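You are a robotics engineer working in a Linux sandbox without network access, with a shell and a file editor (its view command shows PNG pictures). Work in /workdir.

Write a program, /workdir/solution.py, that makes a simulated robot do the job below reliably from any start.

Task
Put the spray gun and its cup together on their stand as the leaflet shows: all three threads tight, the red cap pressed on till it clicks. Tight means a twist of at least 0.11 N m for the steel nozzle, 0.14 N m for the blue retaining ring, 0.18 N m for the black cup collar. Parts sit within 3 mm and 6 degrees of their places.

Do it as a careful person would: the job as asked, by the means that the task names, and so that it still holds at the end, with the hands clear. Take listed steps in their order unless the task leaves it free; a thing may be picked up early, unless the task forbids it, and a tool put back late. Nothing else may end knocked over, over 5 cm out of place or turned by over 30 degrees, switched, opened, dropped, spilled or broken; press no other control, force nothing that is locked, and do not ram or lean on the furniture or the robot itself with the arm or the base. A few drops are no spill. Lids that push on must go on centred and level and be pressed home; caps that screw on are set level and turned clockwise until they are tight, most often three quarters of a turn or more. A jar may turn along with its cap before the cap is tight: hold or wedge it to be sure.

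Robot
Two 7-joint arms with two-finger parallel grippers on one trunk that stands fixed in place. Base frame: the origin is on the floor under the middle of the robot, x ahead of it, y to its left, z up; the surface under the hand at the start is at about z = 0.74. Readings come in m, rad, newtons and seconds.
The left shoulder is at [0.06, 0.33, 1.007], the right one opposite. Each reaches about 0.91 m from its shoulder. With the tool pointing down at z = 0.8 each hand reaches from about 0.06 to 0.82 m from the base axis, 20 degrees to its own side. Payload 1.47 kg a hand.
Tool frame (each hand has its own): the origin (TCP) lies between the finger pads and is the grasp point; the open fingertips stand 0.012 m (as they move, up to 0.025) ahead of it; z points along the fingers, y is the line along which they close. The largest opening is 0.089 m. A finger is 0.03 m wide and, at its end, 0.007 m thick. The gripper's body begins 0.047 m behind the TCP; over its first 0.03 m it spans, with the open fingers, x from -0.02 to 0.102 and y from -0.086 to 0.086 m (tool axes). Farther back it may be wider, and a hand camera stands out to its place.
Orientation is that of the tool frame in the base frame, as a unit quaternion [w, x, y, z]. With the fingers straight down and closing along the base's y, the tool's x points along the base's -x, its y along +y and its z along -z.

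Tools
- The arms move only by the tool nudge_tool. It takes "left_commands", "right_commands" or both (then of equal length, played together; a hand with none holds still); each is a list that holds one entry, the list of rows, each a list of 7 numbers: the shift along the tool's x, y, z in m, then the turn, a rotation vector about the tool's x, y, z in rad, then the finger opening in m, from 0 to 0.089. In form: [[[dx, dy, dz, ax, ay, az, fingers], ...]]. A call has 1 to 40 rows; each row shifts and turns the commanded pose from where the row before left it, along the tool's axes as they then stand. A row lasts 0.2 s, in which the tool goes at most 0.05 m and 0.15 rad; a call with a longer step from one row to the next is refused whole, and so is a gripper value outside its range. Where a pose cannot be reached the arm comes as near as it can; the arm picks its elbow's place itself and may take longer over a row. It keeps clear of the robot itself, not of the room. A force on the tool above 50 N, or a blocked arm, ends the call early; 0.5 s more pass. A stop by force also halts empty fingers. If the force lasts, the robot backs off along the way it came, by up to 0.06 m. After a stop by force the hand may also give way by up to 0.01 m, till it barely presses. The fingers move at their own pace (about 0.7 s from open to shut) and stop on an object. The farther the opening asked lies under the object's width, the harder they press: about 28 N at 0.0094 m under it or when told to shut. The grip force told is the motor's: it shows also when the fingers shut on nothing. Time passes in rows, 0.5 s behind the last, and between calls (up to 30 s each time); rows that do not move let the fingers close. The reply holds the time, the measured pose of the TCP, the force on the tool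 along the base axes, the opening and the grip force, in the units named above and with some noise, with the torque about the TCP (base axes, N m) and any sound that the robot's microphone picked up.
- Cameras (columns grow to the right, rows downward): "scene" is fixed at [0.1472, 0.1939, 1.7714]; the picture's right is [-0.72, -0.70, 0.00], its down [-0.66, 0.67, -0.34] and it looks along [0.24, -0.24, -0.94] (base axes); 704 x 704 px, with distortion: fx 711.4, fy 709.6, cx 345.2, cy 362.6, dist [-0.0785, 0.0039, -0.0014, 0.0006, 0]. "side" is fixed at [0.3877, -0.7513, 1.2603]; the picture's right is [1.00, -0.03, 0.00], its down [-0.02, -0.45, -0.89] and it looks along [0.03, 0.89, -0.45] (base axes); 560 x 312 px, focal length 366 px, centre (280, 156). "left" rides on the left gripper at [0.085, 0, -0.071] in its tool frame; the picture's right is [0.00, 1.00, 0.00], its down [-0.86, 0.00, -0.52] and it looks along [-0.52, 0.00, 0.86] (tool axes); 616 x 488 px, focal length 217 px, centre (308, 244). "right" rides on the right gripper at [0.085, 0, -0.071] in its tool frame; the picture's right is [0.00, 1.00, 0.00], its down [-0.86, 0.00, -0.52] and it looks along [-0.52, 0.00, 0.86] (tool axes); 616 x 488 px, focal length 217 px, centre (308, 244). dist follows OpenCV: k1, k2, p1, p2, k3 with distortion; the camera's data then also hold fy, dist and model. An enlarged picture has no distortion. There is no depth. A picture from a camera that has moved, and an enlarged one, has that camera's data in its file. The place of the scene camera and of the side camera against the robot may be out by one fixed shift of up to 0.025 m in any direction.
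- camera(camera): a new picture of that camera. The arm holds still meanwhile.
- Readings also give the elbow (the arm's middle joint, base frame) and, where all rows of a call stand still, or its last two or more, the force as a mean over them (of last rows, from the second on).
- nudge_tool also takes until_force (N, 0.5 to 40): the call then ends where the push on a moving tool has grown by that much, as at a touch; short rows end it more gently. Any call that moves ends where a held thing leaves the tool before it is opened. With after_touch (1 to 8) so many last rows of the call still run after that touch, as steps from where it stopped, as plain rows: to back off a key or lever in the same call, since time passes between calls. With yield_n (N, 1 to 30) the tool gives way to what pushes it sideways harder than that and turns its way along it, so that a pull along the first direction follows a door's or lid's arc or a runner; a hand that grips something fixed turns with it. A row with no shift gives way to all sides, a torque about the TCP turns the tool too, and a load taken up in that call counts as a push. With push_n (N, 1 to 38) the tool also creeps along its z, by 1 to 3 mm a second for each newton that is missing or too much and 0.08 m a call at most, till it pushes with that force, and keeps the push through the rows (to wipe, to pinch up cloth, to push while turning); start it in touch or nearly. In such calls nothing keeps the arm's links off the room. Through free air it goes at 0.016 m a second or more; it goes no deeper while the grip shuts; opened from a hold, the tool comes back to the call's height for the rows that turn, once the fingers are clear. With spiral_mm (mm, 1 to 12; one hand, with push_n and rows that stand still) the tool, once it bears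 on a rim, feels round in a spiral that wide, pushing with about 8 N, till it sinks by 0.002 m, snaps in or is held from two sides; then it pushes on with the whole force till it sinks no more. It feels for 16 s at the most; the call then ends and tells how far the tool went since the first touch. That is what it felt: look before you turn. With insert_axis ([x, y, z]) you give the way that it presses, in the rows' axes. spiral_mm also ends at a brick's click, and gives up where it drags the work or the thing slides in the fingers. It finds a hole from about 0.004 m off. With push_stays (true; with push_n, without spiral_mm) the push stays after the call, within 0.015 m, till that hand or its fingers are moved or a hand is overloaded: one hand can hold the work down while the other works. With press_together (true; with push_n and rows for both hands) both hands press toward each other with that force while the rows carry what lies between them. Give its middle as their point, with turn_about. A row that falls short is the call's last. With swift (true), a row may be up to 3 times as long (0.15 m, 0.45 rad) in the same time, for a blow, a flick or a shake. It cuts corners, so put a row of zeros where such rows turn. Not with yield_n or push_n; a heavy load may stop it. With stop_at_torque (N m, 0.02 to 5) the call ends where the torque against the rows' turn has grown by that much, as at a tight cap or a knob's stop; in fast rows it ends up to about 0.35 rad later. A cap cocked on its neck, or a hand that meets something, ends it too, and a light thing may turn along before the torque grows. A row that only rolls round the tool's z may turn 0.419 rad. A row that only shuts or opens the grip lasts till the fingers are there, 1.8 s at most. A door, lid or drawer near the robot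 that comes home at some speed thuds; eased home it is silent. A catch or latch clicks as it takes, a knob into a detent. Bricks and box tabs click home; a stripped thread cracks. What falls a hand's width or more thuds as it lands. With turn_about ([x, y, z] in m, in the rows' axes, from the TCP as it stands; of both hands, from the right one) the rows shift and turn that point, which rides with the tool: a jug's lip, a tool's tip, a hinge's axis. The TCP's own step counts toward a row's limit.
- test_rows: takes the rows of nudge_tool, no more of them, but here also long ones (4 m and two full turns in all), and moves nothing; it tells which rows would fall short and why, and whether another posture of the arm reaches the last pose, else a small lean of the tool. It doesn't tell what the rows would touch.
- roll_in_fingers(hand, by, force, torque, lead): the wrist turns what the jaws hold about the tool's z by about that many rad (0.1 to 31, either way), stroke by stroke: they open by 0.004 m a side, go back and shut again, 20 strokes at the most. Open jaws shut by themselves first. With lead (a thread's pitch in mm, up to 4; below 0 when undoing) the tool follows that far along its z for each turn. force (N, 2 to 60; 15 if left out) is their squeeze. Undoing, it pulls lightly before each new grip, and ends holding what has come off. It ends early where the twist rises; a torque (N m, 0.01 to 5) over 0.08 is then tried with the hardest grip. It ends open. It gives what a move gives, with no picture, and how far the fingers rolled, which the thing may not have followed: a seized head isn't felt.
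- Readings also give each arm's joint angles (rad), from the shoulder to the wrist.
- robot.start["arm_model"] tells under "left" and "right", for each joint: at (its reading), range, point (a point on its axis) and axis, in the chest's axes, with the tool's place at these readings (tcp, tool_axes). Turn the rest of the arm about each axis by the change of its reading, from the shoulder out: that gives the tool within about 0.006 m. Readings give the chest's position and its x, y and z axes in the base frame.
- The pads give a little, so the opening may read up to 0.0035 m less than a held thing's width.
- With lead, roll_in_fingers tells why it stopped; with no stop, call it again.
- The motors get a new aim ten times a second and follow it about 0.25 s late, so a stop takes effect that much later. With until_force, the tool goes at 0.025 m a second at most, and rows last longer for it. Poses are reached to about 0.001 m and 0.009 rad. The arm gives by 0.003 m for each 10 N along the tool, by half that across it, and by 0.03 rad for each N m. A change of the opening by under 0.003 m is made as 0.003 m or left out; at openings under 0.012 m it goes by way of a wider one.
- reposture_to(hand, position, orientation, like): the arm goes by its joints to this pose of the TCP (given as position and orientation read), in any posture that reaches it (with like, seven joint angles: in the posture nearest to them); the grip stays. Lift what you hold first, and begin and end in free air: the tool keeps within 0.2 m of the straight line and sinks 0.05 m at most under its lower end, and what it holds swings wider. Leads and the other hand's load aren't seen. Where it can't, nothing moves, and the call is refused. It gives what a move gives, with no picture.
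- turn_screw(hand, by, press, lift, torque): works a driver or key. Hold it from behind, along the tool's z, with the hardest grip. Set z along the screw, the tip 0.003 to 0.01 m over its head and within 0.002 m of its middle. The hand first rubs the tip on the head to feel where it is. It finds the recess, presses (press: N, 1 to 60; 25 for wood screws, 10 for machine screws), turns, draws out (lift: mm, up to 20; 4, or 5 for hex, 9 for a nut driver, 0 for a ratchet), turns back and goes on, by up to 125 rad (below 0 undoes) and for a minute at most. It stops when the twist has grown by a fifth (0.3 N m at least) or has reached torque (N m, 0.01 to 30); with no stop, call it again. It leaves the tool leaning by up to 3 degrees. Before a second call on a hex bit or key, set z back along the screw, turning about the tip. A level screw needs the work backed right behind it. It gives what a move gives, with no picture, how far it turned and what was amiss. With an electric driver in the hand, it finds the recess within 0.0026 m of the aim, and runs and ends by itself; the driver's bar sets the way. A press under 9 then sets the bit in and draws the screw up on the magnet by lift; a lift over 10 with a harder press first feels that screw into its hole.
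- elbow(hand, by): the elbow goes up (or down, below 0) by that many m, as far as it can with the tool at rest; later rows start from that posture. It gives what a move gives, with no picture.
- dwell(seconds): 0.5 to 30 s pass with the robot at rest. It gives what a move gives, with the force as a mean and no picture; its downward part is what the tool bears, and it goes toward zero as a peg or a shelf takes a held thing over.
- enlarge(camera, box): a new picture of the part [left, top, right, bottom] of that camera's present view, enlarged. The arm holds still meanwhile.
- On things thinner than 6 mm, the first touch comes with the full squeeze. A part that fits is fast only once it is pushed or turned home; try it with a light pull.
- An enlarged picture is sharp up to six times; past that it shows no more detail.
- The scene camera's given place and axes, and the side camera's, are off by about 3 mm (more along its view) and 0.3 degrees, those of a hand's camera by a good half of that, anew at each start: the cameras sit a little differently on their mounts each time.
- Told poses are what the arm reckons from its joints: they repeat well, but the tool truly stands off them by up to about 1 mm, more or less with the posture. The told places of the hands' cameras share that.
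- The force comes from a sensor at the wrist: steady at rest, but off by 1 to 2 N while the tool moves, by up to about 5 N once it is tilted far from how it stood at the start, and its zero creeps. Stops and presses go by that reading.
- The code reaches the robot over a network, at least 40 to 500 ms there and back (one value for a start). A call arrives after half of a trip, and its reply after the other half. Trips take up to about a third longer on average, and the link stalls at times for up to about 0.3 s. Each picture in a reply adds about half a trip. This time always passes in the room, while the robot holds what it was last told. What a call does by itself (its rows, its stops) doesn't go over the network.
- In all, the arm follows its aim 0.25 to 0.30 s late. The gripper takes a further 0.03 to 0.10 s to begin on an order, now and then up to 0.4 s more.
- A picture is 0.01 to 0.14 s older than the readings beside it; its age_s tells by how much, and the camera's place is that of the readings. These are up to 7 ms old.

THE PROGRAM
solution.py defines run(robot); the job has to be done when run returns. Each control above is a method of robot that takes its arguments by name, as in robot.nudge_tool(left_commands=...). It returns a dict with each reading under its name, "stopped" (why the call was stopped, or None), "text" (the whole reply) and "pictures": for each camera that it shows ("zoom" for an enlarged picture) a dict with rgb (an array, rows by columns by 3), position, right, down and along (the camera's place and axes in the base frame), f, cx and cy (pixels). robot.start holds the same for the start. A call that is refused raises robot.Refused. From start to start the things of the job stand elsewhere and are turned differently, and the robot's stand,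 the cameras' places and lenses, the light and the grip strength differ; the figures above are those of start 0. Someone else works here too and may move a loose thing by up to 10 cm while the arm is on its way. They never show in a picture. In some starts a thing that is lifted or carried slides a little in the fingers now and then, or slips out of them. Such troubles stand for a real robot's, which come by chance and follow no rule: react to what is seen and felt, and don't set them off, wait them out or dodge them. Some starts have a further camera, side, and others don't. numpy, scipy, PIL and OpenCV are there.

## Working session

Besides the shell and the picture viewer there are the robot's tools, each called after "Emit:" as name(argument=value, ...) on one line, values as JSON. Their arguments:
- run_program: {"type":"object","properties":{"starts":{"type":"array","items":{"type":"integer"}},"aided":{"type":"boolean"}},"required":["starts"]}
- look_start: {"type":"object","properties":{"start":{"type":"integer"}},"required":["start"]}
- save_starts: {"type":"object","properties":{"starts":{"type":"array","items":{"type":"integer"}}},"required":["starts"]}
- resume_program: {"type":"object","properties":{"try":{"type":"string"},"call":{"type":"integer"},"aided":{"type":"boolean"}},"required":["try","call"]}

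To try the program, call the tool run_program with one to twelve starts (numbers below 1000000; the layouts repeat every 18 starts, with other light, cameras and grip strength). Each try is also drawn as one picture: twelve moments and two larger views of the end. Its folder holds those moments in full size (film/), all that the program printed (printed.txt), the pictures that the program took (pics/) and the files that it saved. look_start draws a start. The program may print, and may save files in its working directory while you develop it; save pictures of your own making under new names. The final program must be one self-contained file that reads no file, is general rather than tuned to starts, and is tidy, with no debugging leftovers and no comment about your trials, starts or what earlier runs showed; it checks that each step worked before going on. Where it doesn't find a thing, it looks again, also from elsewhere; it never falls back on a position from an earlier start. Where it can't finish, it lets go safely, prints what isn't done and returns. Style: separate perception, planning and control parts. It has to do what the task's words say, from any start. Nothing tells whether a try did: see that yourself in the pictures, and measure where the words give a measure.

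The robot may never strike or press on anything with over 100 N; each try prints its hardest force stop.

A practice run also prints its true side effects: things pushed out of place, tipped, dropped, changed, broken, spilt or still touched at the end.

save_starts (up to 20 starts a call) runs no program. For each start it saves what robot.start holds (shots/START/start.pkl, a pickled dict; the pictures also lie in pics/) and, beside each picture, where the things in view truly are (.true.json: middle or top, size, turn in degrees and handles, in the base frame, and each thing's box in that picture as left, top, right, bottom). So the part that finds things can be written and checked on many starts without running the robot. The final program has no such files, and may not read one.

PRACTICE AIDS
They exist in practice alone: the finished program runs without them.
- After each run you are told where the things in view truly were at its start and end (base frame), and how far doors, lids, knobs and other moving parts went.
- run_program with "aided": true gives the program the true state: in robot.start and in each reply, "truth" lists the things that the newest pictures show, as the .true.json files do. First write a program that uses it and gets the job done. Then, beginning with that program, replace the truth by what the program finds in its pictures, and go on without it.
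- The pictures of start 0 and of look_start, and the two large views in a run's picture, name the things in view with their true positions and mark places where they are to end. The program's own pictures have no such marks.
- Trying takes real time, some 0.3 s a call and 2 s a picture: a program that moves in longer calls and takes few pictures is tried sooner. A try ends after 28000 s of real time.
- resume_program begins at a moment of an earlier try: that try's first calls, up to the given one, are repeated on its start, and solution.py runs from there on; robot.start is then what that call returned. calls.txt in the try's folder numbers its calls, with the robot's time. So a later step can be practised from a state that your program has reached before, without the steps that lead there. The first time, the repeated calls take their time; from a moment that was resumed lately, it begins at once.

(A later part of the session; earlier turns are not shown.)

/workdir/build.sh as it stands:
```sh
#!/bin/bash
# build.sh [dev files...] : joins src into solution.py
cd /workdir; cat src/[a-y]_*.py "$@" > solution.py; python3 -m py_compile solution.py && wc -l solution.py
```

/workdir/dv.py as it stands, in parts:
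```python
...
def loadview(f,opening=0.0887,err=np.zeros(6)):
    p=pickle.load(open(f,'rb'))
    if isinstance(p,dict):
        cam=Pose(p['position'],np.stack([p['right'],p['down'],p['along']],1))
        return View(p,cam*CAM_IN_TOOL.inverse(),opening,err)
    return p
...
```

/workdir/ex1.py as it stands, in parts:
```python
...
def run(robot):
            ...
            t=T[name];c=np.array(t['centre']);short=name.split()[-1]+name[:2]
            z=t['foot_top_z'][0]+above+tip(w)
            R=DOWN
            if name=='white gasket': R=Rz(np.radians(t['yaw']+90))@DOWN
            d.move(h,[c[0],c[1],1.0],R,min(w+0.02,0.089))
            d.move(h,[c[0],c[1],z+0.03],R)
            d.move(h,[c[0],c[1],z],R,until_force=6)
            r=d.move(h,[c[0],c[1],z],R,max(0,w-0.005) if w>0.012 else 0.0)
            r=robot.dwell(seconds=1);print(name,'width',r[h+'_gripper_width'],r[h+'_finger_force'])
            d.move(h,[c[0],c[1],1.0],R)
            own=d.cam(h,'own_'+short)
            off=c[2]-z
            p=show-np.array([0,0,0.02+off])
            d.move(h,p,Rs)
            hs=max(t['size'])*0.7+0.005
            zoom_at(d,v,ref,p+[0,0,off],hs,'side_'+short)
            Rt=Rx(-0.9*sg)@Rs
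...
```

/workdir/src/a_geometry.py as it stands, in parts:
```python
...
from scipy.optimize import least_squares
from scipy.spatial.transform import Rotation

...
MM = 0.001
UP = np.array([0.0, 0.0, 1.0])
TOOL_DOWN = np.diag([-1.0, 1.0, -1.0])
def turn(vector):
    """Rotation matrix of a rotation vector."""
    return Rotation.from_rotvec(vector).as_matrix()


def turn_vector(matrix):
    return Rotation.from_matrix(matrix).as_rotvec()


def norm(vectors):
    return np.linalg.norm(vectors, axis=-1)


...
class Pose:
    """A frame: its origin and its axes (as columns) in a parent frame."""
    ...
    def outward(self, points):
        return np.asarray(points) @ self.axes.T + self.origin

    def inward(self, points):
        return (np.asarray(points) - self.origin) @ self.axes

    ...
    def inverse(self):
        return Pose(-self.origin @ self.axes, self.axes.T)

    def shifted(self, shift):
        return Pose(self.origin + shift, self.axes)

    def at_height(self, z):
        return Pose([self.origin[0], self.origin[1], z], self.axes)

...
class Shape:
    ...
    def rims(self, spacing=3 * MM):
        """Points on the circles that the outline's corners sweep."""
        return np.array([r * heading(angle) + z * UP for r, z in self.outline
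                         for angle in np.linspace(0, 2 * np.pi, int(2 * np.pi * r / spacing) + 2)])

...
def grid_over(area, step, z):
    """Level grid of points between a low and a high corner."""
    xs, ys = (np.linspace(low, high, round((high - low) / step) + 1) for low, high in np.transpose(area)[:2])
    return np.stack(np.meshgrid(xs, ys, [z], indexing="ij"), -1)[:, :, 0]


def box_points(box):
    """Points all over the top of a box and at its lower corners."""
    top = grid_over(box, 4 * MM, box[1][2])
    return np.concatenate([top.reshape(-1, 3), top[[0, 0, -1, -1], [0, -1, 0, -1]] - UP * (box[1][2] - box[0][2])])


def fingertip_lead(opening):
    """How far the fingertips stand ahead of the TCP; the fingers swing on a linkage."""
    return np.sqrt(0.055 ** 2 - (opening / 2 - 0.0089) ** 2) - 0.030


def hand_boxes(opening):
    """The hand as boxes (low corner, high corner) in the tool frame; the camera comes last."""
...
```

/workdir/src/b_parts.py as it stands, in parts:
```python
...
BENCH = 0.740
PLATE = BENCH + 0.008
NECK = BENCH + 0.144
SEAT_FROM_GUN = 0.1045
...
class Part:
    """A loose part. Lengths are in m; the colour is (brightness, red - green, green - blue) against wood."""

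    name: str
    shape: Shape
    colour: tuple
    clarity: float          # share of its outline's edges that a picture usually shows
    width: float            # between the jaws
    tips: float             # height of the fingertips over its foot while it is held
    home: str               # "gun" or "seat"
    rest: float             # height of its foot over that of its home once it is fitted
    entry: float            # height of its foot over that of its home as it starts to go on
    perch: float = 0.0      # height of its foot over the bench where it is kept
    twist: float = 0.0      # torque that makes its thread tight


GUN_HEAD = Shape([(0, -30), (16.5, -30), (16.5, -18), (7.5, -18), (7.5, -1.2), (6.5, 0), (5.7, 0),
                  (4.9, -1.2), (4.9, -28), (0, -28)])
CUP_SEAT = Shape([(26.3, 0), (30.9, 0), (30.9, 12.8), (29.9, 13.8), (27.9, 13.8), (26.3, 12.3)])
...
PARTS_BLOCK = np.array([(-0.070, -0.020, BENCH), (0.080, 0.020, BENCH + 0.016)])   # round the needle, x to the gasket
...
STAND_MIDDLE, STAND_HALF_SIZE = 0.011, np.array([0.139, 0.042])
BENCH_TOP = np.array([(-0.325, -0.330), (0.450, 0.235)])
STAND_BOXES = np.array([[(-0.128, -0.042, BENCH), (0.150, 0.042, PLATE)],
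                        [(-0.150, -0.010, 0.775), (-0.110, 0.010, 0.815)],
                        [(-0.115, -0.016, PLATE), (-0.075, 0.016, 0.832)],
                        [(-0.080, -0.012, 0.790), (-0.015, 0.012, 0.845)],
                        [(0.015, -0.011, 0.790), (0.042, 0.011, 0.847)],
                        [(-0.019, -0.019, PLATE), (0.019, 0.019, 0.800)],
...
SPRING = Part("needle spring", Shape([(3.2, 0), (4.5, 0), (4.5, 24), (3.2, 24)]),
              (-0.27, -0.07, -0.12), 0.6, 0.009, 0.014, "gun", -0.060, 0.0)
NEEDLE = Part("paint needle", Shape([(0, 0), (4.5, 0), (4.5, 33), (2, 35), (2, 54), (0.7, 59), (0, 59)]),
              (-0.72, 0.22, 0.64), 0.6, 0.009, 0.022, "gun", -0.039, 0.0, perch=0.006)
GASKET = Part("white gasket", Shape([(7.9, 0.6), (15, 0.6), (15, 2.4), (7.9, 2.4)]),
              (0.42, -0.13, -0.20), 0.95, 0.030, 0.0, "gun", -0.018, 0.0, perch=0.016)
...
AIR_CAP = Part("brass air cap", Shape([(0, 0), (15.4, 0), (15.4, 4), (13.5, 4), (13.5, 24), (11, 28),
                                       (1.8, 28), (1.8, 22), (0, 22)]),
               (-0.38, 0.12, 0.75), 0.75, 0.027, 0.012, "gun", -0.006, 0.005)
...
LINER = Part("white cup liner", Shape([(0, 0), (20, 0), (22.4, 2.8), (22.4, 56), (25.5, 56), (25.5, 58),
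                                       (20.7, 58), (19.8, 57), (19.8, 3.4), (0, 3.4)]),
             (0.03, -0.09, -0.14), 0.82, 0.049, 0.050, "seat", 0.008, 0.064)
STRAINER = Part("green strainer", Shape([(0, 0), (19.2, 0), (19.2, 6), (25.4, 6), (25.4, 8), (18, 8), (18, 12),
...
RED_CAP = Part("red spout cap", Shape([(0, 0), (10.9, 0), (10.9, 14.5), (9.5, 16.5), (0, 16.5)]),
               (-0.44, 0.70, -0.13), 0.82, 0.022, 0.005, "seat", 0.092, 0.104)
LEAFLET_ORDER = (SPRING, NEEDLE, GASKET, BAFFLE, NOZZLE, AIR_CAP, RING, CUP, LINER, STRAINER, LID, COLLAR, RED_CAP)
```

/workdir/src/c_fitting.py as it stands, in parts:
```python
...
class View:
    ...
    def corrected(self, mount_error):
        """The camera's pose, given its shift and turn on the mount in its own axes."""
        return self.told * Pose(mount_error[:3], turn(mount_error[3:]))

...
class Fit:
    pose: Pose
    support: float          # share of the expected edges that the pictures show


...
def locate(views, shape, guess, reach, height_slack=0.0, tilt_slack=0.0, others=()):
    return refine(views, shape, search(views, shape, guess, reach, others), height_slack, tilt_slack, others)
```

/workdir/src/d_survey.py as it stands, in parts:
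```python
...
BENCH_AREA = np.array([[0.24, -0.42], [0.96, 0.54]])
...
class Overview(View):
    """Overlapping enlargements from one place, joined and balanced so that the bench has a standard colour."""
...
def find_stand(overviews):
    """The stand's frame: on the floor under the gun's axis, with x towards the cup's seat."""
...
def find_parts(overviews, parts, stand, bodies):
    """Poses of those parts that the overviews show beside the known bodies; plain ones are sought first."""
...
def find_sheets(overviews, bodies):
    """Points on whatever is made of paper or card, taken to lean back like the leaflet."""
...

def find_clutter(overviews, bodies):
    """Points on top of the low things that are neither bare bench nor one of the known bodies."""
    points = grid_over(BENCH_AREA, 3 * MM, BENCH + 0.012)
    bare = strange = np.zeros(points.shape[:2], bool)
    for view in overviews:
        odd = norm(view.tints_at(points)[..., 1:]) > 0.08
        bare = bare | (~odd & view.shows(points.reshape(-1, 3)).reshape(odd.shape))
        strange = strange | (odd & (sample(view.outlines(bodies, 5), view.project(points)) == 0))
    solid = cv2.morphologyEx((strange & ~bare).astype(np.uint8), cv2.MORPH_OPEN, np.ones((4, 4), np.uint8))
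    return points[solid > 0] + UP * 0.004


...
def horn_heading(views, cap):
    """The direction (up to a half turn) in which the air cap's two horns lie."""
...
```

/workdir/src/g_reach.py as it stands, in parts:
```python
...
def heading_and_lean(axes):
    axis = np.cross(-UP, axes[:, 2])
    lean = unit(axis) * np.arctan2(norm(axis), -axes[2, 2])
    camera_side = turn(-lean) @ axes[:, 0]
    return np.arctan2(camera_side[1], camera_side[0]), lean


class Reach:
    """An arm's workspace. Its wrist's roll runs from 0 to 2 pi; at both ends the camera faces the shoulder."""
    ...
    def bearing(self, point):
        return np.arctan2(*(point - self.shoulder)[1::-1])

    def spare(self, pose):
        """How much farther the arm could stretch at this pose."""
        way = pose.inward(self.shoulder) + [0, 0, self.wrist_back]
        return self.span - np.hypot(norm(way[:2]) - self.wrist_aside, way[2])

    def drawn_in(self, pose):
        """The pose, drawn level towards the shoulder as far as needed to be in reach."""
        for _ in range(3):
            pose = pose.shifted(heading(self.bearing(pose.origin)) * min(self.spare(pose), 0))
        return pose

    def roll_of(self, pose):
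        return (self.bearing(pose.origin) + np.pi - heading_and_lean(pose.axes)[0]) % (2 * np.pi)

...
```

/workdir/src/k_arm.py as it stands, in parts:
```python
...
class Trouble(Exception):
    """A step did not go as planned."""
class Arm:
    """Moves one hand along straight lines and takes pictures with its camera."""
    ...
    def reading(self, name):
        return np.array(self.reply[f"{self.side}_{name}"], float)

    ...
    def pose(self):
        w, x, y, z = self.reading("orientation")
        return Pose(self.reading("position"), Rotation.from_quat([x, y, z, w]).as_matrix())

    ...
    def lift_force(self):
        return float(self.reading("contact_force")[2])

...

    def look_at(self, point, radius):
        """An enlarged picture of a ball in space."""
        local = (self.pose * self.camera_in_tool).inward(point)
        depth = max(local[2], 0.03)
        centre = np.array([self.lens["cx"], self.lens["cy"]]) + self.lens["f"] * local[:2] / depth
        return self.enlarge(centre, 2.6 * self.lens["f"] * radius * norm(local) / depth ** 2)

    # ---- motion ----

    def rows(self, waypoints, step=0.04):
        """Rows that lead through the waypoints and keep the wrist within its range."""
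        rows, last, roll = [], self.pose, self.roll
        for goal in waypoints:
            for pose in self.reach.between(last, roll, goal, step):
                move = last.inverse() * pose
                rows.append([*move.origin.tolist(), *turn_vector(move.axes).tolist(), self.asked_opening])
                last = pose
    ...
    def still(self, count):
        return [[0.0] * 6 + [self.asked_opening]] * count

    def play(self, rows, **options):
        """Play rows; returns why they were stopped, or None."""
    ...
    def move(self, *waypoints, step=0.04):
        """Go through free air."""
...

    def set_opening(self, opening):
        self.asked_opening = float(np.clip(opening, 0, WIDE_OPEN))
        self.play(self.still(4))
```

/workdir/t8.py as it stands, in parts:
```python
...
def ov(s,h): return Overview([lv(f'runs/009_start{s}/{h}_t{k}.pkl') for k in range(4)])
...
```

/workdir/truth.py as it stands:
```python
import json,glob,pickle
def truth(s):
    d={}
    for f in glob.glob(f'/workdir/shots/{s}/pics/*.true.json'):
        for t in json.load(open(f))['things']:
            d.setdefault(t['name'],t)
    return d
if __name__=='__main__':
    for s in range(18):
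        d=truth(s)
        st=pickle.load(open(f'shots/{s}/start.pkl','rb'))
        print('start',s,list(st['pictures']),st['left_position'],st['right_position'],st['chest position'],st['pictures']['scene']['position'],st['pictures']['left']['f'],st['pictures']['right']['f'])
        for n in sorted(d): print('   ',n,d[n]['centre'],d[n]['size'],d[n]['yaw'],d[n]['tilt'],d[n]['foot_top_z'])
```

View /workdir/pics/a.png

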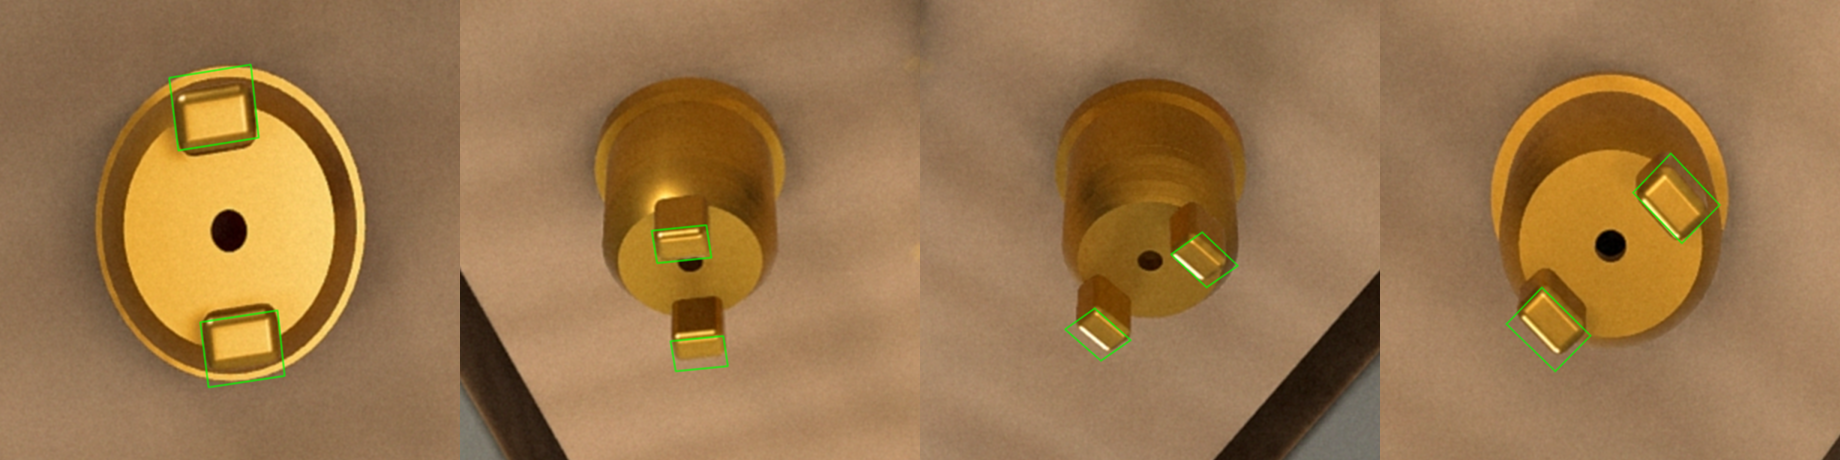

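```bash
cd /workdir && sed -i 's/^HORN_TOP = .*/HORN_TOP = np.array([(7.1, -3.3, 36.7), (11.6, -3.3, 36.7), (11.6, 3.3, 36.7), (7.1, 3.3, 36.7)]) * MM/' src/b_parts.py && cat > src/e_bench.py <<'E'


# =============================================================================
# What is known of the bench
# =============================================================================

class Bench:
    """Where the stand, the parts and everything else that may be in the way are."""

    def __init__(self, stand):
        self.stand = stand
        self.loose = {}
        self.fitted = []
        self.block = None
        self.sheets, self.clutter = [], np.zeros((0, 3))

    def home(self, name):
        return self.stand.outward([0, 0, NECK] if name == "gun" else [SEAT_FROM_GUN, 0, PLATE])

    def place_of(self, part):
        return Pose(self.home(part.home) + UP * part.rest)

    def solids(self, without=None):
        """The round things, as (shape, pose) pairs."""
        return ([(GUN_HEAD, Pose(self.home("gun"))), (CUP_SEAT, Pose(self.home("seat")))]
                + [(part.shape, self.place_of(part)) for part in self.fitted if part is not without]
                + [(part.shape, pose) for part, pose in self.loose.items() if part is not without])

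    def solids_near(self, point, without=None, distance=0.09):
        return [(shape, pose) for shape, pose in self.solids(without) if norm((pose.origin - point)[:2]) < distance]

    def bodies(self, without=None):
        """The stand and the parts as convex bodies, the stand's plate first."""
        return ([self.stand.outward(box_points(box)) for box in STAND_BOXES]
                + [pose.outward(shape.rims()) for shape, pose in self.solids(without)])

    def obstacles(self, without=None):
        """Points on top of all that stands on the bench."""
        block = [self.block.outward(box_points(PARTS_BLOCK))] if self.block else []
        return np.concatenate(self.bodies(without) + block + self.sheets + [self.clutter])

    def top_at(self, home):
        """The height of what has been put together at the gun or in the seat."""
        return max(pose.origin[2] + shape.height for shape, pose in self.solids_near(self.home(home), distance=2 * MM))

    def survey(self, overviews, parts):
        """Find these parts, and all else that stands about, afresh."""
        for part in parts:
            self.loose.pop(part, None)
        printed = [sheet * [1, 1, 0] + UP * BENCH for sheet in find_sheets(overviews, self.bodies())]
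        self.loose.update(find_parts(overviews, parts, self.stand, self.bodies()[1:] + printed))
        self.sheets = find_sheets(overviews, self.bodies())
        self.clutter = find_clutter(overviews, self.bodies())
        if NEEDLE in self.loose and GASKET in self.loose:
            way = self.loose[GASKET].origin - self.loose[NEEDLE].origin
            if abs(norm(way) - 0.056) < 0.006:
                self.block = Pose(self.loose[NEEDLE].origin * [1, 1, 0], turn(UP * np.arctan2(way[1], way[0])))
E
cat > src/h_grasp.py <<'E'


# =============================================================================
# Planning: how to take a part and how to put it down
# =============================================================================

TRAVEL = 0.932          # nothing that is carried hangs lower than this
FINGER_GAP = 0.005
ROLLS = np.linspace(Reach.ROLL_MARGIN, 2 * np.pi - Reach.ROLL_MARGIN, 25)


def clearance(tool, boxes, obstacles):
    """The least distance of the obstacles from boxes that are brought in along the tool's axis."""
    points = tool.inward(obstacles)[:, None]
    outside = np.maximum(np.maximum(boxes[:, 0] - [0, 0, 1] - points, points - boxes[:, 1]), 0)
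    return float(norm(outside).min(initial=1.0))


def nearby(obstacles, point, above):
    """The obstacles that a hand working at a point could meet."""
    distance, height = norm((obstacles - point)[:, :2]), obstacles[:, 2] - point[2]
    return obstacles[(obstacles[:, 2] > above) & (distance < np.clip(0.075 + 3 * height, 0.075, 0.2))]


@dataclass
class Grasp:
    """A hand's way to a part that stands upright: from the gate by the near pose to the pose that holds it."""

    reach: Reach
    axes: np.ndarray
    aside: float            # of the part's axis from the middle of the pads
    part: Part

    @property
    def lean(self):
        return Pose(np.zeros(3), self.axes).tilt

    @property
    def opening(self):
        return self.part.width + 2 * FINGER_GAP

    def holding(self, foot):
        tips = max(self.part.tips, 0.015 * np.sin(self.lean) + 0.5 * MM)
        return Pose(foot + UP * tips - self.axes @ [self.aside, 0, fingertip_lead(self.part.width)], self.axes)

    def near(self, foot):
        rise = self.part.shape.height - self.part.tips + 0.016
        return self.holding(foot).shifted(-self.axes[:, 2] * rise)

    def gate(self, foot):
        return self.reach.drawn_in(self.holding(foot).shifted(-self.axes[:, 2] * (TRAVEL - foot[2]) / np.cos(self.lean)))

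    def room(self, foot, obstacles):
        """How far the hand, and the part on its way up, stay from the obstacles."""
        hand = hand_boxes(self.opening)
        near, gate = self.near(foot), self.gate(foot)
        gaps = [clearance(self.holding(foot), hand, obstacles)]
        if self.lean > 0 or norm((gate.origin - near.origin)[:2]) > MM:
            load = self.holding(foot).inward(foot) + np.array([[-1, -1, -1], [1, 1, 0]]) * self.part.shape.radius
            gaps += [clearance(near.shifted(share * (gate.origin - near.origin)), np.append(hand, [load], 0), obstacles)
                     for share in (0.2, 0.4, 0.6)]
        return min(gaps)


def plan_grasp(part, foot, obstacles, reaches, rolls, upright_only=False):
    """The best way to take a part that stands at a foot, or to stand it there; None if there is none.

    An upright hand is best, then room to spare, then little turning from the wrists' present rolls.
    """
    obstacles = nearby(obstacles, foot, foot[2] + 2 * MM)
    best, least = None, np.inf
    for lean in np.radians([0] if upright_only else [0, 7, -7, 14, -14, 21, -21, 28, -28]):
        for aside in (0, 0.006, -0.006) if lean and part.width < 0.025 else (0,):
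            for reach, present in zip(reaches, rolls):
                for roll in ROLLS:
                    upright = reach.pose(foot, roll).axes
                    grasp = Grasp(reach, turn(upright[:, 1] * lean) @ upright, aside, part)
                    cost = (6 * (lean != 0) + 8 * abs(lean) + 200 * abs(aside) + 0.15 * abs(roll - present)
                            + 6 * norm((foot - reach.shoulder)[:2]))
                    if cost >= least or min(reach.spare(grasp.holding(foot)), reach.spare(grasp.near(foot))) < 0:
                        continue
                    room = grasp.room(foot, obstacles)
                    cost += 0.05 / max(room, MM / 10) if room < 0.02 else 2.5
                    if room > 2.5 * MM and cost < least:
                        best, least = grasp, cost
    return best


def plan_fitting(part, held, home, obstacles, reach, present, sweep=0.0, headings=None):
    """The hand's axes for fitting a part (held at a pose in the hand) and turning it on through a sweep."""
    foot = home + UP * part.rest
    obstacles = obstacles[norm((obstacles - foot)[:, :2]) > part.shape.radius + 8 * MM]
    obstacles, hand = nearby(obstacles, foot, foot[2]), hand_boxes(part.width + 2 * FINGER_GAP)
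    rolls = ROLLS if headings is None else (reach.bearing(foot) + np.pi - headings) % (2 * np.pi)
    best, least = None, np.inf
    for roll in rolls[(rolls >= ROLLS[0]) & (rolls + sweep <= ROLLS[-1])]:
        tools = [Pose(foot, reach.pose(foot, roll + more).axes) * Pose(-held.origin) for more in np.arange(0, sweep + 0.1, 0.2)]
        room = min(clearance(tool, hand, obstacles) for tool in tools)
        cost = 0.15 * abs(roll - present) + 0.05 / np.clip(room, MM / 10, 0.02)
        if room > 2.5 * MM and cost < least and reach.spare(tools[0].shifted(UP * part.shape.height)) > 0:
            best, least = tools[0].axes, cost
    return best


def free_spot(part, bench, reaches):
    """A place on the bench, amid the things and clear of them, that each arm reaches with an upright hand."""
    spots = bench.stand.outward(grid_over(BENCH_TOP + [[0.06], [-0.06]], 0.01, BENCH)).reshape(-1, 3)
    far = np.max([norm((spots - reach.shoulder)[:, :2]) for reach in reaches], axis=0)
    spots = spots[(far < 0.66) & (spots[:, 0] > 0.32)]
    room = cKDTree(bench.obstacles(part)[:, :2]).query(spots[:, :2])[0]
    return spots[np.argsort(-np.minimum(room, 0.07) + 0.03 * norm(spots - bench.home(part.home)))]
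E
sed -i 's/^from scipy.spatial.transform import Rotation/from scipy.spatial import cKDTree\nfrom scipy.spatial.transform import Rotation/' src/a_geometry.py
cat > t11.py <<'E'
from dv import *
from truth import truth
import time
GUN={0:(.52,.005),1:(.52,.055),2:(.52,.005),3:(.62,-.045),4:(.52,.055),6:(.62,.005),7:(.52,-.045),8:(.52,.055),11:(.57,.055)}
from t8 import ov
for s in map(int,sys.argv[1:]):
    T=truth(s);st=pickle.load(open(f'shots/{s}/start.pkl','rb'))
    R=[Reach(h,st['arm_model'][h],st['chest position']) for h in('left','right')]
    if s!=11: O=[ov(s,h) for h in('left','right')]
    else: O=[Overview([loadview(f'runs/007_start11/{h}_t{k}.pkl') for k in range(4)]) for h in('left','right')]
    stand=find_stand(O)
    for o in O: o.camera=o.camera.shifted(np.r_[GUN[s],NECK]-locate([o],GUN_HEAD,stand.at_height(NECK),0.01).pose.origin)
    B=Bench(Pose([*GUN[s],0],stand.axes));t=time.time();B.survey(O,LEAFLET_ORDER)
    print(s,'survey',round(time.time()-t),[(p.name,np.round(1000*(B.loose[p].origin-[*T[p.name]['centre'][:2],T[p.name]['foot_top_z'][0]])) if p in B.loose else None) for p in LEAFLET_ORDER if p not in B.loose or norm(B.loose[p].origin-[*T[p.name]['centre'][:2],T[p.name]['foot_top_z'][0]])>0.005],len(B.sheets),B.block is not None)
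    out=[];t=time.time()
    for p in LEAFLET_ORDER:
        B.loose[p]=Pose([*T[p.name]['centre'][:2],T[p.name]['foot_top_z'][0]])
    for p in LEAFLET_ORDER:
        f=B.loose[p].origin;ob=B.obstacles(p);g=plan_grasp(p,f,ob,R,[3.1,3.1])
        out.append(p.name.split()[-1][:4]+(' NONE' if g is None else ' %s r%.1f l%d a%d c%d'%(g.reach.side[0],g.reach.roll_of(g.holding(f)),np.degrees(g.lean)+.5,g.aside*1000,min(99,1000*g.room(f,nearby(ob,f,f[2]+.002))))))
        del B.loose[p];B.fitted.append(p)
    print('  ',' | '.join(out),round(time.time()-t),flush=True)
E
python3 t11.py 0 1 2 3 11 & python3 t11.py 4 6 7 8; wait
```

```text
4 survey 9 [('brass air cap', array([1., 3., 8.]))] 2 True
   spri r r4.3 l0 a0 c22 | need l r2.7 l0 a0 c11 | gask l r3.6 l0 a0 c21 | ring r r4.1 l0 a0 c20 | nozz r r0.6 l7 a0 c16 | cap r r1.8 l0 a0 c17 | ring r r2.7 l0 a0 c24 | cup l r3.1 l0 a0 c42 | line l r3.1 l0 a0 c75 | stra l r1.8 l0 a0 c10 | lid l r2.5 l0 a0 c25 | coll l r3.1 l0 a0 c23 | cap r r2.0 l0 a0 c22 7
0 survey 8 [] 2 True
   spri l r1.3 l0 a0 c9 | need r r3.1 l0 a0 c11 | gask r r3.1 l0 a0 c40 | ring r r3.1 l0 a0 c35 | nozz l r2.2 l7 a-6 c9 | cap r r3.4 l0 a0 c23 | ring r r5.9 l0 a0 c19 | cup l r3.1 l0 a0 c36 | line l r3.1 l0 a0 c81 | stra l r3.1 l0 a0 c32 | lid l r3.1 l0 a0 c54 | coll l r2.5 l0 a0 c32 | cap r r2.5 l0 a0 c24 8
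1 survey 8 [] 1 True
   spri r r2.2 l0 a0 c10 | need l r3.1 l0 a0 c11 | gask l r3.1 l0 a0 c25 | ring r r2.2 l0 a0 c22 | nozz r r3.1 l0 a0 c20 | cap r r2.7 l0 a0 c21 | ring r r5.2 l0 a0 c6 | cup l r3.1 l0 a0 c34 | line l r2.2 l0 a0 c19 | stra l r3.1 l0 a0 c43 | lid l r3.1 l0 a0 c53 | coll l r3.1 l0 a0 c23 | cap r r3.6 l0 a0 c20 2
6 survey 9 [] 3 True
   spri r r2.9 l0 a0 c21 | need l r3.4 l0 a0 c11 | gask r r2.9 l0 a0 c25 | ring r r3.1 l0 a0 c25 | nozz r r3.1 l0 a0 c35 | cap l r2.7 l0 a0 c20 | ring l r3.1 l14 a0 c29 | cup l r3.1 l0 a0 c45 | line l r3.1 l0 a0 c76 | stra l r3.1 l0 a0 c31 | lid l r3.1 l0 a0 c30 | coll r r2.9 l14 a0 c20 | cap r r3.6 l0 a0 c22 3
2 survey 10 [] 2 True
   spri l r2.5 l0 a0 c20 | need l r3.1 l0 a0 c11 | gask r r2.9 l0 a0 c25 | ring r r3.1 l0 a0 c24 | nozz l r5.0 l0 a0 c16 | cap r r3.1 l0 a0 c36 | ring l r3.4 l0 a0 c20 | cup l r3.1 l0 a0 c40 | line l r3.1 l0 a0 c39 | stra l r3.1 l0 a0 c99 | lid r r2.9 l0 a0 c28 | coll l r3.6 l0 a0 c18 | cap r r3.6 l0 a0 c24 3
7 survey 9 [('needle spring', array([-90.,  12.,   0.]))] 3 True
   spri r r3.1 l0 a0 c22 | need l r3.1 l0 a0 c11 | gask l r3.4 l0 a0 c25 | ring l r2.5 l0 a0 c5 | nozz r r4.7 l21 a0 c12 | cap r r2.2 l0 a0 c20 | ring r r3.1 l0 a0 c29 | cup l r3.1 l0 a0 c22 | line l r3.1 l0 a0 c37 | stra l r3.1 l0 a0 c30 | lid r r3.1 l0 a0 c20 | coll r r2.9 l0 a0 c23 | cap r r3.1 l0 a0 c34 9
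3 survey 10 [('needle spring', array([-2., -4.,  8.])), ('white cup liner', array([ 0., -2.,  8.])), ('green strainer', array([-6., -3.,  8.]))] 3 True
   spri l r3.1 l0 a0 c27 | need r r3.1 l0 a0 c11 | gask r r2.5 l0 a0 c29 | ring r r2.5 l0 a0 c29 | nozz r r3.1 l0 a0 c30 | cap r r1.8 l7 a0 c18 | ring r r3.1 l7 a0 c24 | cup l r3.1 l0 a0 c42 | line l r3.1 l0 a0 c95 | stra l r3.1 l0 a0 c70 | lid r r3.1 l0 a0 c33 | coll l r2.9 l7 a0 c21 | cap r r3.8 l0 a0 c23 4
11 survey 9 [] 1 True
   spri l r2.9 l28 a6 c7 | need r r2.7 l0 a0 c11 | gask r r4.1 l0 a0 c21 | ring r r2.7 l0 a0 c17 | nozz r r3.1 l0 a0 c21 | cap r r2.0 l0 a0 c21 | ring r r2.0 l0 a0 c35 | cup l r3.1 l0 a0 c46 | line l r3.1 l0 a0 c32 | stra r r3.6 l0 a0 c21 | lid l r3.1 l0 a0 c30 | coll l r2.0 l0 a0 c19 | cap l r1.5 l0 a0 c20 7
8 survey 9 [] 1 True
   spri l r4.1 l0 a0 c20 | need l r3.4 l0 a0 c11 | gask r r2.9 l0 a0 c29 | ring r r3.1 l0 a0 c22 | nozz r r0.4 l0 a0 c18 | cap r r3.1 l0 a0 c44 | ring r r2.9 l0 a0 c22 | cup l r3.1 l0 a0 c31 | line l r3.1 l0 a0 c99 | stra l r3.1 l0 a0 c81 | lid l r5.2 l0 a0 c14 | coll l r2.7 l0 a0 c30 | cap l r2.4 l21 a6 c7 22
```

```bash
cd /workdir && python3 - <<'E'
p='/workdir/src/b_parts.py';s=open(p).read()
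s=s.replace("BENCH_TOP = np.array([(-0.325, -0.330), (0.450, 0.235)])","BENCH_TOP = np.array([(-0.318, -0.330), (0.450, 0.226)])")
open(p,'w').write(s)
p='/workdir/src/d_survey.py';s=open(p).read()
s=s.replace("def find_clutter(overviews, bodies):","def find_clutter(overviews, stand, bodies):").replace("points = grid_over(BENCH_AREA, 3 * MM, BENCH + 0.012)","points = stand.outward(grid_over(BENCH_TOP, 3 * MM, BENCH + 0.012))")
open(p,'w').write(s)
p='/workdir/src/e_bench.py';s=open(p).read()
s=s.replace("find_clutter(overviews, self.bodies())","find_clutter(overviews, self.stand, self.bodies())")
open(p,'w').write(s)
p='/workdir/src/h_grasp.py';s=open(p).read()
s=s.replace("cost += 0.05 / max(room, MM / 10) if room < 0.02 else 2.5","cost += 0.03 / np.clip(room, MM / 10, 0.02)").replace("0.05 / np.clip(room, MM / 10, 0.02)","0.03 / np.clip(room, MM / 10, 0.02)")
s=s.replace("if cost >= least or min(","if cost + 1.5 >= least or min(")
s=s.replace("for aside in (0, 0.006, -0.006) if lean and part.width < 0.025 else (0,):","for aside in (0, 0.005, -0.005) if lean or not part.twist else (0,):")
open(p,'w').write(s)
p='/workdir/src/k_arm.py';s=open(p).read()
s=s.replace('''    # ---- motion ----
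''','''    def tiles(self):
        """Four enlargements that cover the bench from a survey pose."""
        focal, centre = self.lens["f"], np.array([self.lens["cx"], self.lens["cy"]])
        outward = 1 if self.side == "left" else -1
        return [self.enlarge(centre + focal * np.array([across * outward, down]), 0.945 * focal)
                for across in (-0.66, 0.25) for down in (-0.75, -0.105)]

    # ---- motion ----
''')
s=s.replace('''    def set_opening(self''','''    def settle(self, goal):
        """Come as close to a nearby pose as the joints allow."""
        for _ in range(4):
            miss = self.pose.inverse() * goal
            if norm(miss.origin) < 0.3 * MM and norm(turn_vector(miss.axes)) < 0.006:
                return
            self.play(self.rows([goal]) + self.still(2))

    def feel(self, goal, force, step=2 * MM):
        """Go slowly towards a pose till the push has grown by a force; tells whether it did."""
        return self.play(self.rows([goal], step) + self.still(2), until_force=force) is not None

    def set_opening(self''')
open(p,'w').write(s)
E
cat > src/m_job.py <<'E'


# =============================================================================
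# Control: the job
# =============================================================================

SURVEY_PLACES = {"left": (0.49, 0.22, 1.15), "right": (0.49, -0.14, 1.15)}
PARKING_PLACES = {"left": (0.33, 0.42, 1.08), "right": (0.33, -0.42, 1.08)}


class Job:
    def __init__(self, robot):
        self.arms = [Arm(robot, side) for side in ("left", "right")]
        self.bench = None
        self.homes = {}

    def park(self, arm):
        place = PARKING_PLACES[arm.side]
        if norm(arm.pose.origin - place) > 0.02:
            self.cross(arm, arm.reach.pose(place, np.clip(arm.roll, ROLLS[0], ROLLS[-1])))

    def make_room_for(self, arm):
        for other in self.arms:
            if other is not arm:
                self.park(other)

    def cross(self, arm, goal, hang=0.025):
        """Go to a pose by way of the travel height."""
        level = TRAVEL + hang
        start = arm.pose
        way = [arm.reach.drawn_in(pose.at_height(level)) for pose in (start, goal) if pose.origin[2] < level - 5 * MM]
        arm.move(*way, goal)

    def overview_tiles(self):
        for arm in self.arms:
            self.cross(arm, Pose(SURVEY_PLACES[arm.side], TOOL_DOWN))
        return [arm.tiles() for arm in self.arms]

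    def calibrate(self, arm, overview):
        self.make_room_for(arm)
        gun, seat = self.bench.home("gun"), self.bench.home("seat")
        views = [(overview, 0), (overview, 1)]
        rolls = np.linspace(0.6, 2 * np.pi - 0.6, 4)
        for roll in rolls if arm.roll < np.pi else rolls[::-1]:
            arm.move(arm.reach.drawn_in(arm.reach.pose((gun + seat) / 2 * [1, 1, 0] + UP * 0.945, roll)))
            views += [(arm.look_at(gun - 0.01 * UP, 0.03), 0), (arm.look_at(seat, 0.045), 1)]
        result = calibrate(views, [(GUN_HEAD, gun), (CUP_SEAT, seat)])
        if result is None:
            raise Trouble("the views of the stand do not agree")
        arm.mount_error, (gun, seat) = result
        self.homes[arm] = {"gun": gun, "seat": seat}

    def prepare(self):
        overviews = [Overview(tiles) for tiles in self.overview_tiles()]
        self.bench = Bench(find_stand(overviews))
        for arm, overview in zip(self.arms, overviews):
            self.calibrate(arm, overview)
            overview.camera = overview.corrected(arm.mount_error)
        gun, seat = (np.mean([self.homes[arm][name] for arm in self.arms], axis=0) for name in ("gun", "seat"))
        self.bench.stand = Pose(gun * [1, 1, 0], turn(UP * np.arctan2(*(seat - gun)[1::-1])))
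        self.bench.survey(overviews, LEAFLET_ORDER)

    def take(self, part):
        bench = self.bench
        foot = bench.loose[part].origin
        grasp = plan_grasp(part, foot, bench.obstacles(part), [a.reach for a in self.arms], [a.roll for a in self.arms])
        arm = next(a for a in self.arms if a.reach is grasp.reach)
        self.make_room_for(arm)
        arm.asked_opening = grasp.opening
        self.cross(arm, grasp.gate(foot))
        views = []
        for slack in (0.012, 0.004):
            size = np.hypot(part.shape.radius, part.shape.height / 2)
            views.append(arm.look_at(foot + UP * part.shape.height / 2, size + slack))
            fit = measure_part(views, part, Pose(foot), slack, bench.solids_near(foot, part))
            if fit is None:
                raise Trouble(f"the {part.name} is not where it was")
            foot = fit.pose.origin
            bench.loose[part] = fit.pose
            if len(views) == 1:
                arm.move(grasp.near(foot))
        pose = Pose(foot, turn(UP * horn_heading(views, fit.pose)) if part is AIR_CAP else None)
        arm.move(grasp.near(foot))
        if arm.feel(grasp.holding(foot), 8, 5 * MM):
            raise Trouble("the fingers met something")
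        arm.settle(grasp.holding(foot))
        arm.set_opening(max(part.width - 0.006, 0))
        held = arm.pose.inverse() * pose
        held.origin[1] = 0
        self.inspect(arm, part, held)
        arm.move(arm.pose.shifted(UP * 0.015), grasp.near(foot).shifted(UP * 0.005), grasp.gate(foot))
        del bench.loose[part]
        return arm, held

    def inspect(self, arm, part, held):
        pose = arm.pose * held
        view = arm.look_at(pose.outward(UP * part.shape.height / 2), np.hypot(part.shape.radius, part.shape.height / 2) + 0.004)
        return locate([view], part.shape, pose, 0.003)

    def bring(self, arm, part, held):
        home = self.homes[arm][part.home]
        headings = None
        if part is AIR_CAP:
            now = heading_and_lean(arm.pose.axes)[0] - np.arctan2(*(arm.pose * held).axes[1::-1, 0])
            headings = np.arctan2(*self.bench.stand.axes[1::-1, 0]) + now + np.array([0, np.pi])
        axes = plan_fitting(part, held, home, self.bench.obstacles(part), arm.reach, arm.roll, 1.6 if part.twist else 0, headings)
        tool = lambda height: Pose(home + UP * height - axes @ held.origin, axes)
        top = self.bench.top_at(part.home) - home[2]
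        self.cross(arm, tool(top + 0.010), held.origin[2])
        self.inspect(arm, part, held)
        arm.settle(tool(top + 0.005))
        return tool
E
cat > devlog.py <<'E'

import pickle, time, base64
np.set_printoptions(precision=2, suppress=True, linewidth=200)
NCALL = [0]; NPIC = [0]
def mm(x): return np.round(np.asarray(x) * 1000, 1).tolist()
def log(*a): print('[%d]' % NCALL[0], *a, flush=True)
def dump(name, v):
    cv2.imwrite(name + '.jpg', np.ascontiguousarray(np.clip(v.rgb, 0, 255).astype('uint8')[:, :, ::-1]), [1, 97])
    pickle.dump(dict(pic={k: x for k, x in v.picture.items() if k != 'rgb'}, tool=(v.tool.origin, v.tool.axes), opening=v.opening, camera=(v.camera.origin, v.camera.axes)), open(name + '.pkl', 'wb'))
_call = Arm.call
def call(self, control, **k):
    NCALL[0] += 1
    r = _call(self, control, **k)
    t = r.get('text', '')
    if control not in ('enlarge', 'nudge_tool') or r.get('stopped') or 'sound' in t or 'heard' in t or 'spiral_mm' in k:
        log('   ', control, self.side, '|', ' '.join(l for l in t.split('\n') if not l.startswith(('left_', 'right_', 'chest', 'truth', 'clock')))[:500], '| F', self.reading('contact_force'), 'T', self.reading('torque'))
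    return r
Arm.call = call
_enlarge = Arm.enlarge
def enlarge(self, c, w):
    v = _enlarge(self, c, w); v.name = 'v%03d' % NCALL[0]; dump(v.name, v); return v
Arm.enlarge = enlarge
def truth_of(arm, part):
    for t in arm.reply.get('truth', []):
        if t['name'] == part.name: return t
_measure = measure_part
def measure_part(views, part, guess, *a):
    f = _measure(views, part, guess, *a)
    log('  measure', part.name, views[-1].name, None if f is None else (mm(f.pose.origin), 'shift', mm(f.pose.origin - guess.origin), round(f.support, 2)))
    return f
_cal = calibrate
def calibrate(*a):
    r = _cal(*a); log('calibrate', r and (mm(r[0]), mm(r[1]))); return r
_plan = plan_grasp
def plan_grasp(part, foot, ob, *a, **k):
    g = _plan(part, foot, ob, *a, **k)
    log('plan', part.name, mm(foot), g and '%s roll %.1f lean %d aside %d room %d' % (g.reach.side, g.reach.roll_of(g.holding(foot)), np.degrees(g.lean) + .5, g.aside * 1000, min(99, 1000 * g.room(foot, nearby(ob, foot, foot[2] + .002)))))
    return g
def save_state(job, name, **more):
    b = job.bench
    P = lambda p: p and (p.origin, p.axes)
    pickle.dump(dict(call=NCALL[0], stand=P(b.stand), loose={k.name: P(v) for k, v in b.loose.items()}, fitted=[k.name for k in b.fitted], block=P(b.block),
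        sheets=[s.astype('f4') for s in b.sheets], clutter=b.clutter.astype('f4'), homes=[job.homes[a] for a in job.arms], err=[a.mount_error for a in job.arms],
        asked=[a.asked_opening for a in job.arms], start={k: v for k, v in job.dev_start.items() if k in ('arm_model',)},
        lens=[{k: v for k, v in a.lens.items() if k != 'rgb'} for a in job.arms], cam=[P(a.camera_in_tool) for a in job.arms], more=more), open('state_%s.pkl' % name, 'wb'))
    log('state', name)
def load_job(robot, blob):
    import zlib
    s = pickle.loads(zlib.decompress(base64.b64decode(blob))); N = {p.name: p for p in LEAFLET_ORDER}
    job = Job.__new__(Job); job.arms = []; job.homes = {}; job.dev_start = s['start']; NCALL[0] = s['call']
    for i, side in enumerate(('left', 'right')):
        a = Arm.__new__(Arm); a.robot, a.side, a.reply = robot, side, robot.start
        a.reach = Reach(side, s['start']['arm_model'][side], robot.start['chest position']); a.lens = {**s['lens'][i], 'rgb': np.zeros((488, 616, 3), 'uint8')}
        a.mount_error, a.asked_opening, a.camera_in_tool = s['err'][i], s['asked'][i], Pose(*s['cam'][i])
        job.arms.append(a); job.homes[a] = s['homes'][i]
    b = job.bench = Bench(Pose(*s['stand'])); b.loose = {N[k]: Pose(*v) for k, v in s['loose'].items()}; b.fitted = [N[k] for k in s['fitted']]
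    b.block = s['block'] and Pose(*s['block']); b.sheets, b.clutter = s['sheets'], s['clutter']
    return job, s['more']
E
cat > ex6.py <<'E'
_inspect = Job.inspect
def inspect(self, arm, part, held):
    f = _inspect(self, arm, part, held)
    log('  in hand', part.name, 'w', arm.opening, 'grip', arm.reading('finger_force'), 'expected', mm(held.origin), 'seen', mm(arm.pose.inward(f.pose.origin)), round(f.support, 2))
    return f
Job.inspect = inspect
def foot(arm, held, home): return mm((arm.pose * held).origin - home)
def after(job, arm, part):
    home = job.homes[arm][part.home]
    v = arm.look_at(home + UP * (part.rest + part.shape.height / 2), 0.045)
    t = truth_of(arm, part)
    log('  after', part.name, v.name, t and (mm(np.r_[t['centre'][:2], t['foot_top_z'][0]] - home), t['tilt'], t['yaw']))
def do(job, part):
    save_state(job, part.name.replace(' ', '_'))
    arm, held = job.take(part)
    tool = job.bring(arm, part, held); home = job.homes[arm][part.home]
    log('  hover', foot(arm, held, home), 'roll', round(arm.roll, 2))
    depth = {SPRING: -0.012, NEEDLE: -0.020, LINER: 0.016}.get(part, part.rest - 0.003)
    hit = arm.feel(tool(depth), 6)
    log('  down', hit, foot(arm, held, home), 'F', arm.reading('contact_force'))
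    if part.twist:
        save_state(job, part.name.replace(' ', '_') + '_on', held=(held.origin, held.axes), side=arm.side)
        arm.call('roll_in_fingers', hand=arm.side, by=14, force=20, torque=part.twist * 1.6, lead=2)
        log('  rolled', foot(arm, held, home), 'roll', round(arm.roll, 2), arm.opening)
    if part is RED_CAP:
        arm.feel(tool(depth - 0.01), 25); log('  pressed', foot(arm, held, home))
    arm.set_opening(part.width + 0.010)
    job.bench.fitted.append(part)
    arm.move(arm.pose.shifted(UP * 0.04))
    after(job, arm, part)
def run(robot):
    job = Job(robot); job.dev_start = robot.start
    job.prepare()
    for part in LEAFLET_ORDER: do(job, part)
    for a in job.arms: job.park(a)
E
./build.sh devlog.py ex6.py
```

```text
1212 solution.py
```

Emit:
run_program(starts=[2], aided=true)

```text
start 2: the program crashed; ended at 81 s after 50 calls; force stops 0; side effects: sg spring is still touched; picture: runs/010_start2/film.png
truly, at the start (base frame, m): needle spring middle [0.325, 0.122, 0.752], turned 162.0 degrees; paint needle middle [0.401, 0.026, 0.775], turned -87.0 degrees; white gasket middle [0.403, -0.028, 0.757], turned -87.0 degrees; black baffle ring middle [0.612, -0.118, 0.744], turned 122.0 degrees; brass air cap middle [0.388, -0.263, 0.758], turned -123.0 degrees; grey outer cup middle [0.627, 0.311, 0.772], turned -177.0 degrees; white cup liner middle [0.385, 0.156, 0.769], turned -160.0 degrees; green strainer middle [0.431, 0.287, 0.751], turned -159.0 degrees; yellow cup lid middle [0.381, -0.143, 0.758], turned -170.0 degrees; steel nozzle middle [0.455, -0.139, 0.752], turned 128.0 degrees; blue retaining ring middle [0.649, 0.066, 0.753], turned -148.0 degrees; black cup collar middle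 [0.645, 0.154, 0.748], turned -12.0 degrees; red spout cap middle [0.572, -0.207, 0.748], turned -100.0 degrees; parts block middle [0.401, 0.021, 0.748], turned -87.0 degrees
truly, at the end (base frame, m): needle spring middle [0.324, 0.123, 0.944], turned 155.0 degrees; paint needle middle [0.401, 0.026, 0.775], turned -87.0 degrees; white gasket middle [0.403, -0.028, 0.757], turned -87.0 degrees; black baffle ring middle [0.612, -0.118, 0.744], turned 122.0 degrees; brass air cap middle [0.388, -0.263, 0.758], turned -123.0 degrees; grey outer cup middle [0.627, 0.311, 0.772], turned -177.0 degrees; white cup liner middle [0.385, 0.156, 0.769], turned -160.0 degrees; green strainer middle [0.431, 0.287, 0.751], turned -159.0 degrees; yellow cup lid middle [0.381, -0.143, 0.758], turned -170.0 degrees; steel nozzle middle [0.455, -0.139, 0.752], turned 128.0 degrees; blue retaining ring middle [0.649, 0.066, 0.753], turned -148.0 degrees; black cup collar middle [0.645, 0.154, 0.748], turned -12.0 degrees; red spout cap middle [0.572, -0.207, 0.748], turned -100.0 degrees; parts block middle [0.401, 0.021, 0.748], turned -87.0 degrees; green thumb nut middle [0.523, -0.524, 0.748], turned 90.0 degrees; steel washer middle [0.59, -0.522, 0.757], turned 90.0 degrees
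truly, parts that move: white mailer right front ear turns from 90 (shut) to 0 (open) degrees: -0 at the start, -0 to -0 on the way, -0 at the end; white mailer right inner wall turns from 90 (shut) to 0 (open) degrees: 0 at the start, 0 to 0 on the way, 0 at the end; white mailer right wall top turns from 90 (shut) to 0 (open) degrees: 0 at the start, 0 to 0 on the way, 0 at the end
[23] calibrate ([-2.8, -2.8, 0.2, -4.5, 0.4, -0.2], [[520.9, 6.4, 884.0], [521.3, 112.1, 748.0]])
[36] calibrate ([1.9, 1.4, 3.9, 8.3, -4.3, 10.0], [[520.3, 5.6, 884.0], [520.6, 110.7, 748.0]])
[36] state needle_spring
[36] plan needle spring [325.6, 124.4, 740.0] left roll 1.5 lean 0 aside 0 room 22
[39]   measure needle spring v039 ([325.5, 123.5, 740.0], 'shift', [-0.0, -1.0, 0.0], 0.63)
[41]   measure needle spring v041 ([325.6, 123.4, 740.0], 'shift', [0.0, -0.1, 0.0], 0.71)
[49]   in hand needle spring w 0.0092 grip 12.9 expected [-0.1, 0.0, 38.8] seen [-0.3, 0.0, 38.8] 0.9
Traceback (most recent call last):
  File "solution.py", line 1211, in run
    for part in LEAFLET_ORDER: do(job, part)
                               ~~^^^^^^^^^^^
  File "solution.py", line 1193, in do
    tool = job.bring(arm, part, held); home = job.homes[arm][part.home]
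  File "solution.py", line 1116, in bring
    self.cross(arm, tool(top + 0.010), held.origin[2])
                    ~~~~^^^^^^^^^^^^^
  File "solution.py", line 1114, in <lambda>
    tool = lambda height: Pose(home + UP * height - axes @ held.origin, axes)
                                                    ~~~~~^~~~~~~~~~~~~
ValueError: matmul: Input operand 0 does not have enough dimensions (has 0, gufunc core with signature (n?,k),(k,m?)->(n?,m?) requires 1)
```

```bash
cd /workdir && python3 - <<'E'
p='/workdir/src/b_parts.py';s=open(p).read()
s=s.replace('''    twist: float = 0.0      # torque that makes its thread tight
''','''    twist: float = 0.0      # torque that makes its thread tight
    slide: float = 0.0      # last part of its way home, where the fingers have no room and it slides by itself
''')
s=s.replace('"gun", -0.060, 0.0)','"gun", -0.060, 0.0, slide=0.048)').replace('0.0, perch=0.006)','0.0, perch=0.006, slide=0.019)').replace('"seat", 0.008, 0.064)','"seat", 0.008, 0.064, slide=0.008)')
open(p,'w').write(s)
p='/workdir/src/h_grasp.py';s=open(p).read()
s=s.replace('''    foot = home + UP * part.rest
    obstacles = obstacles[norm((obstacles - foot)[:, :2]) > part.shape.radius + 8 * MM]''','''    foot = home + UP * (part.rest + part.slide)
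    obstacles = obstacles[norm((obstacles - foot)[:, :2]) > 0.033]''')
open(p,'w').write(s)
p='/workdir/ex6.py';s=open(p).read()
s=s.replace("depth = {SPRING: -0.012, NEEDLE: -0.020, LINER: 0.016}.get(part, part.rest - 0.003)","depth = part.rest + (part.slide or -0.003)")
open(p,'w').write(s)
E
./build.sh devlog.py ex6.py
```

```text
1213 solution.py
```

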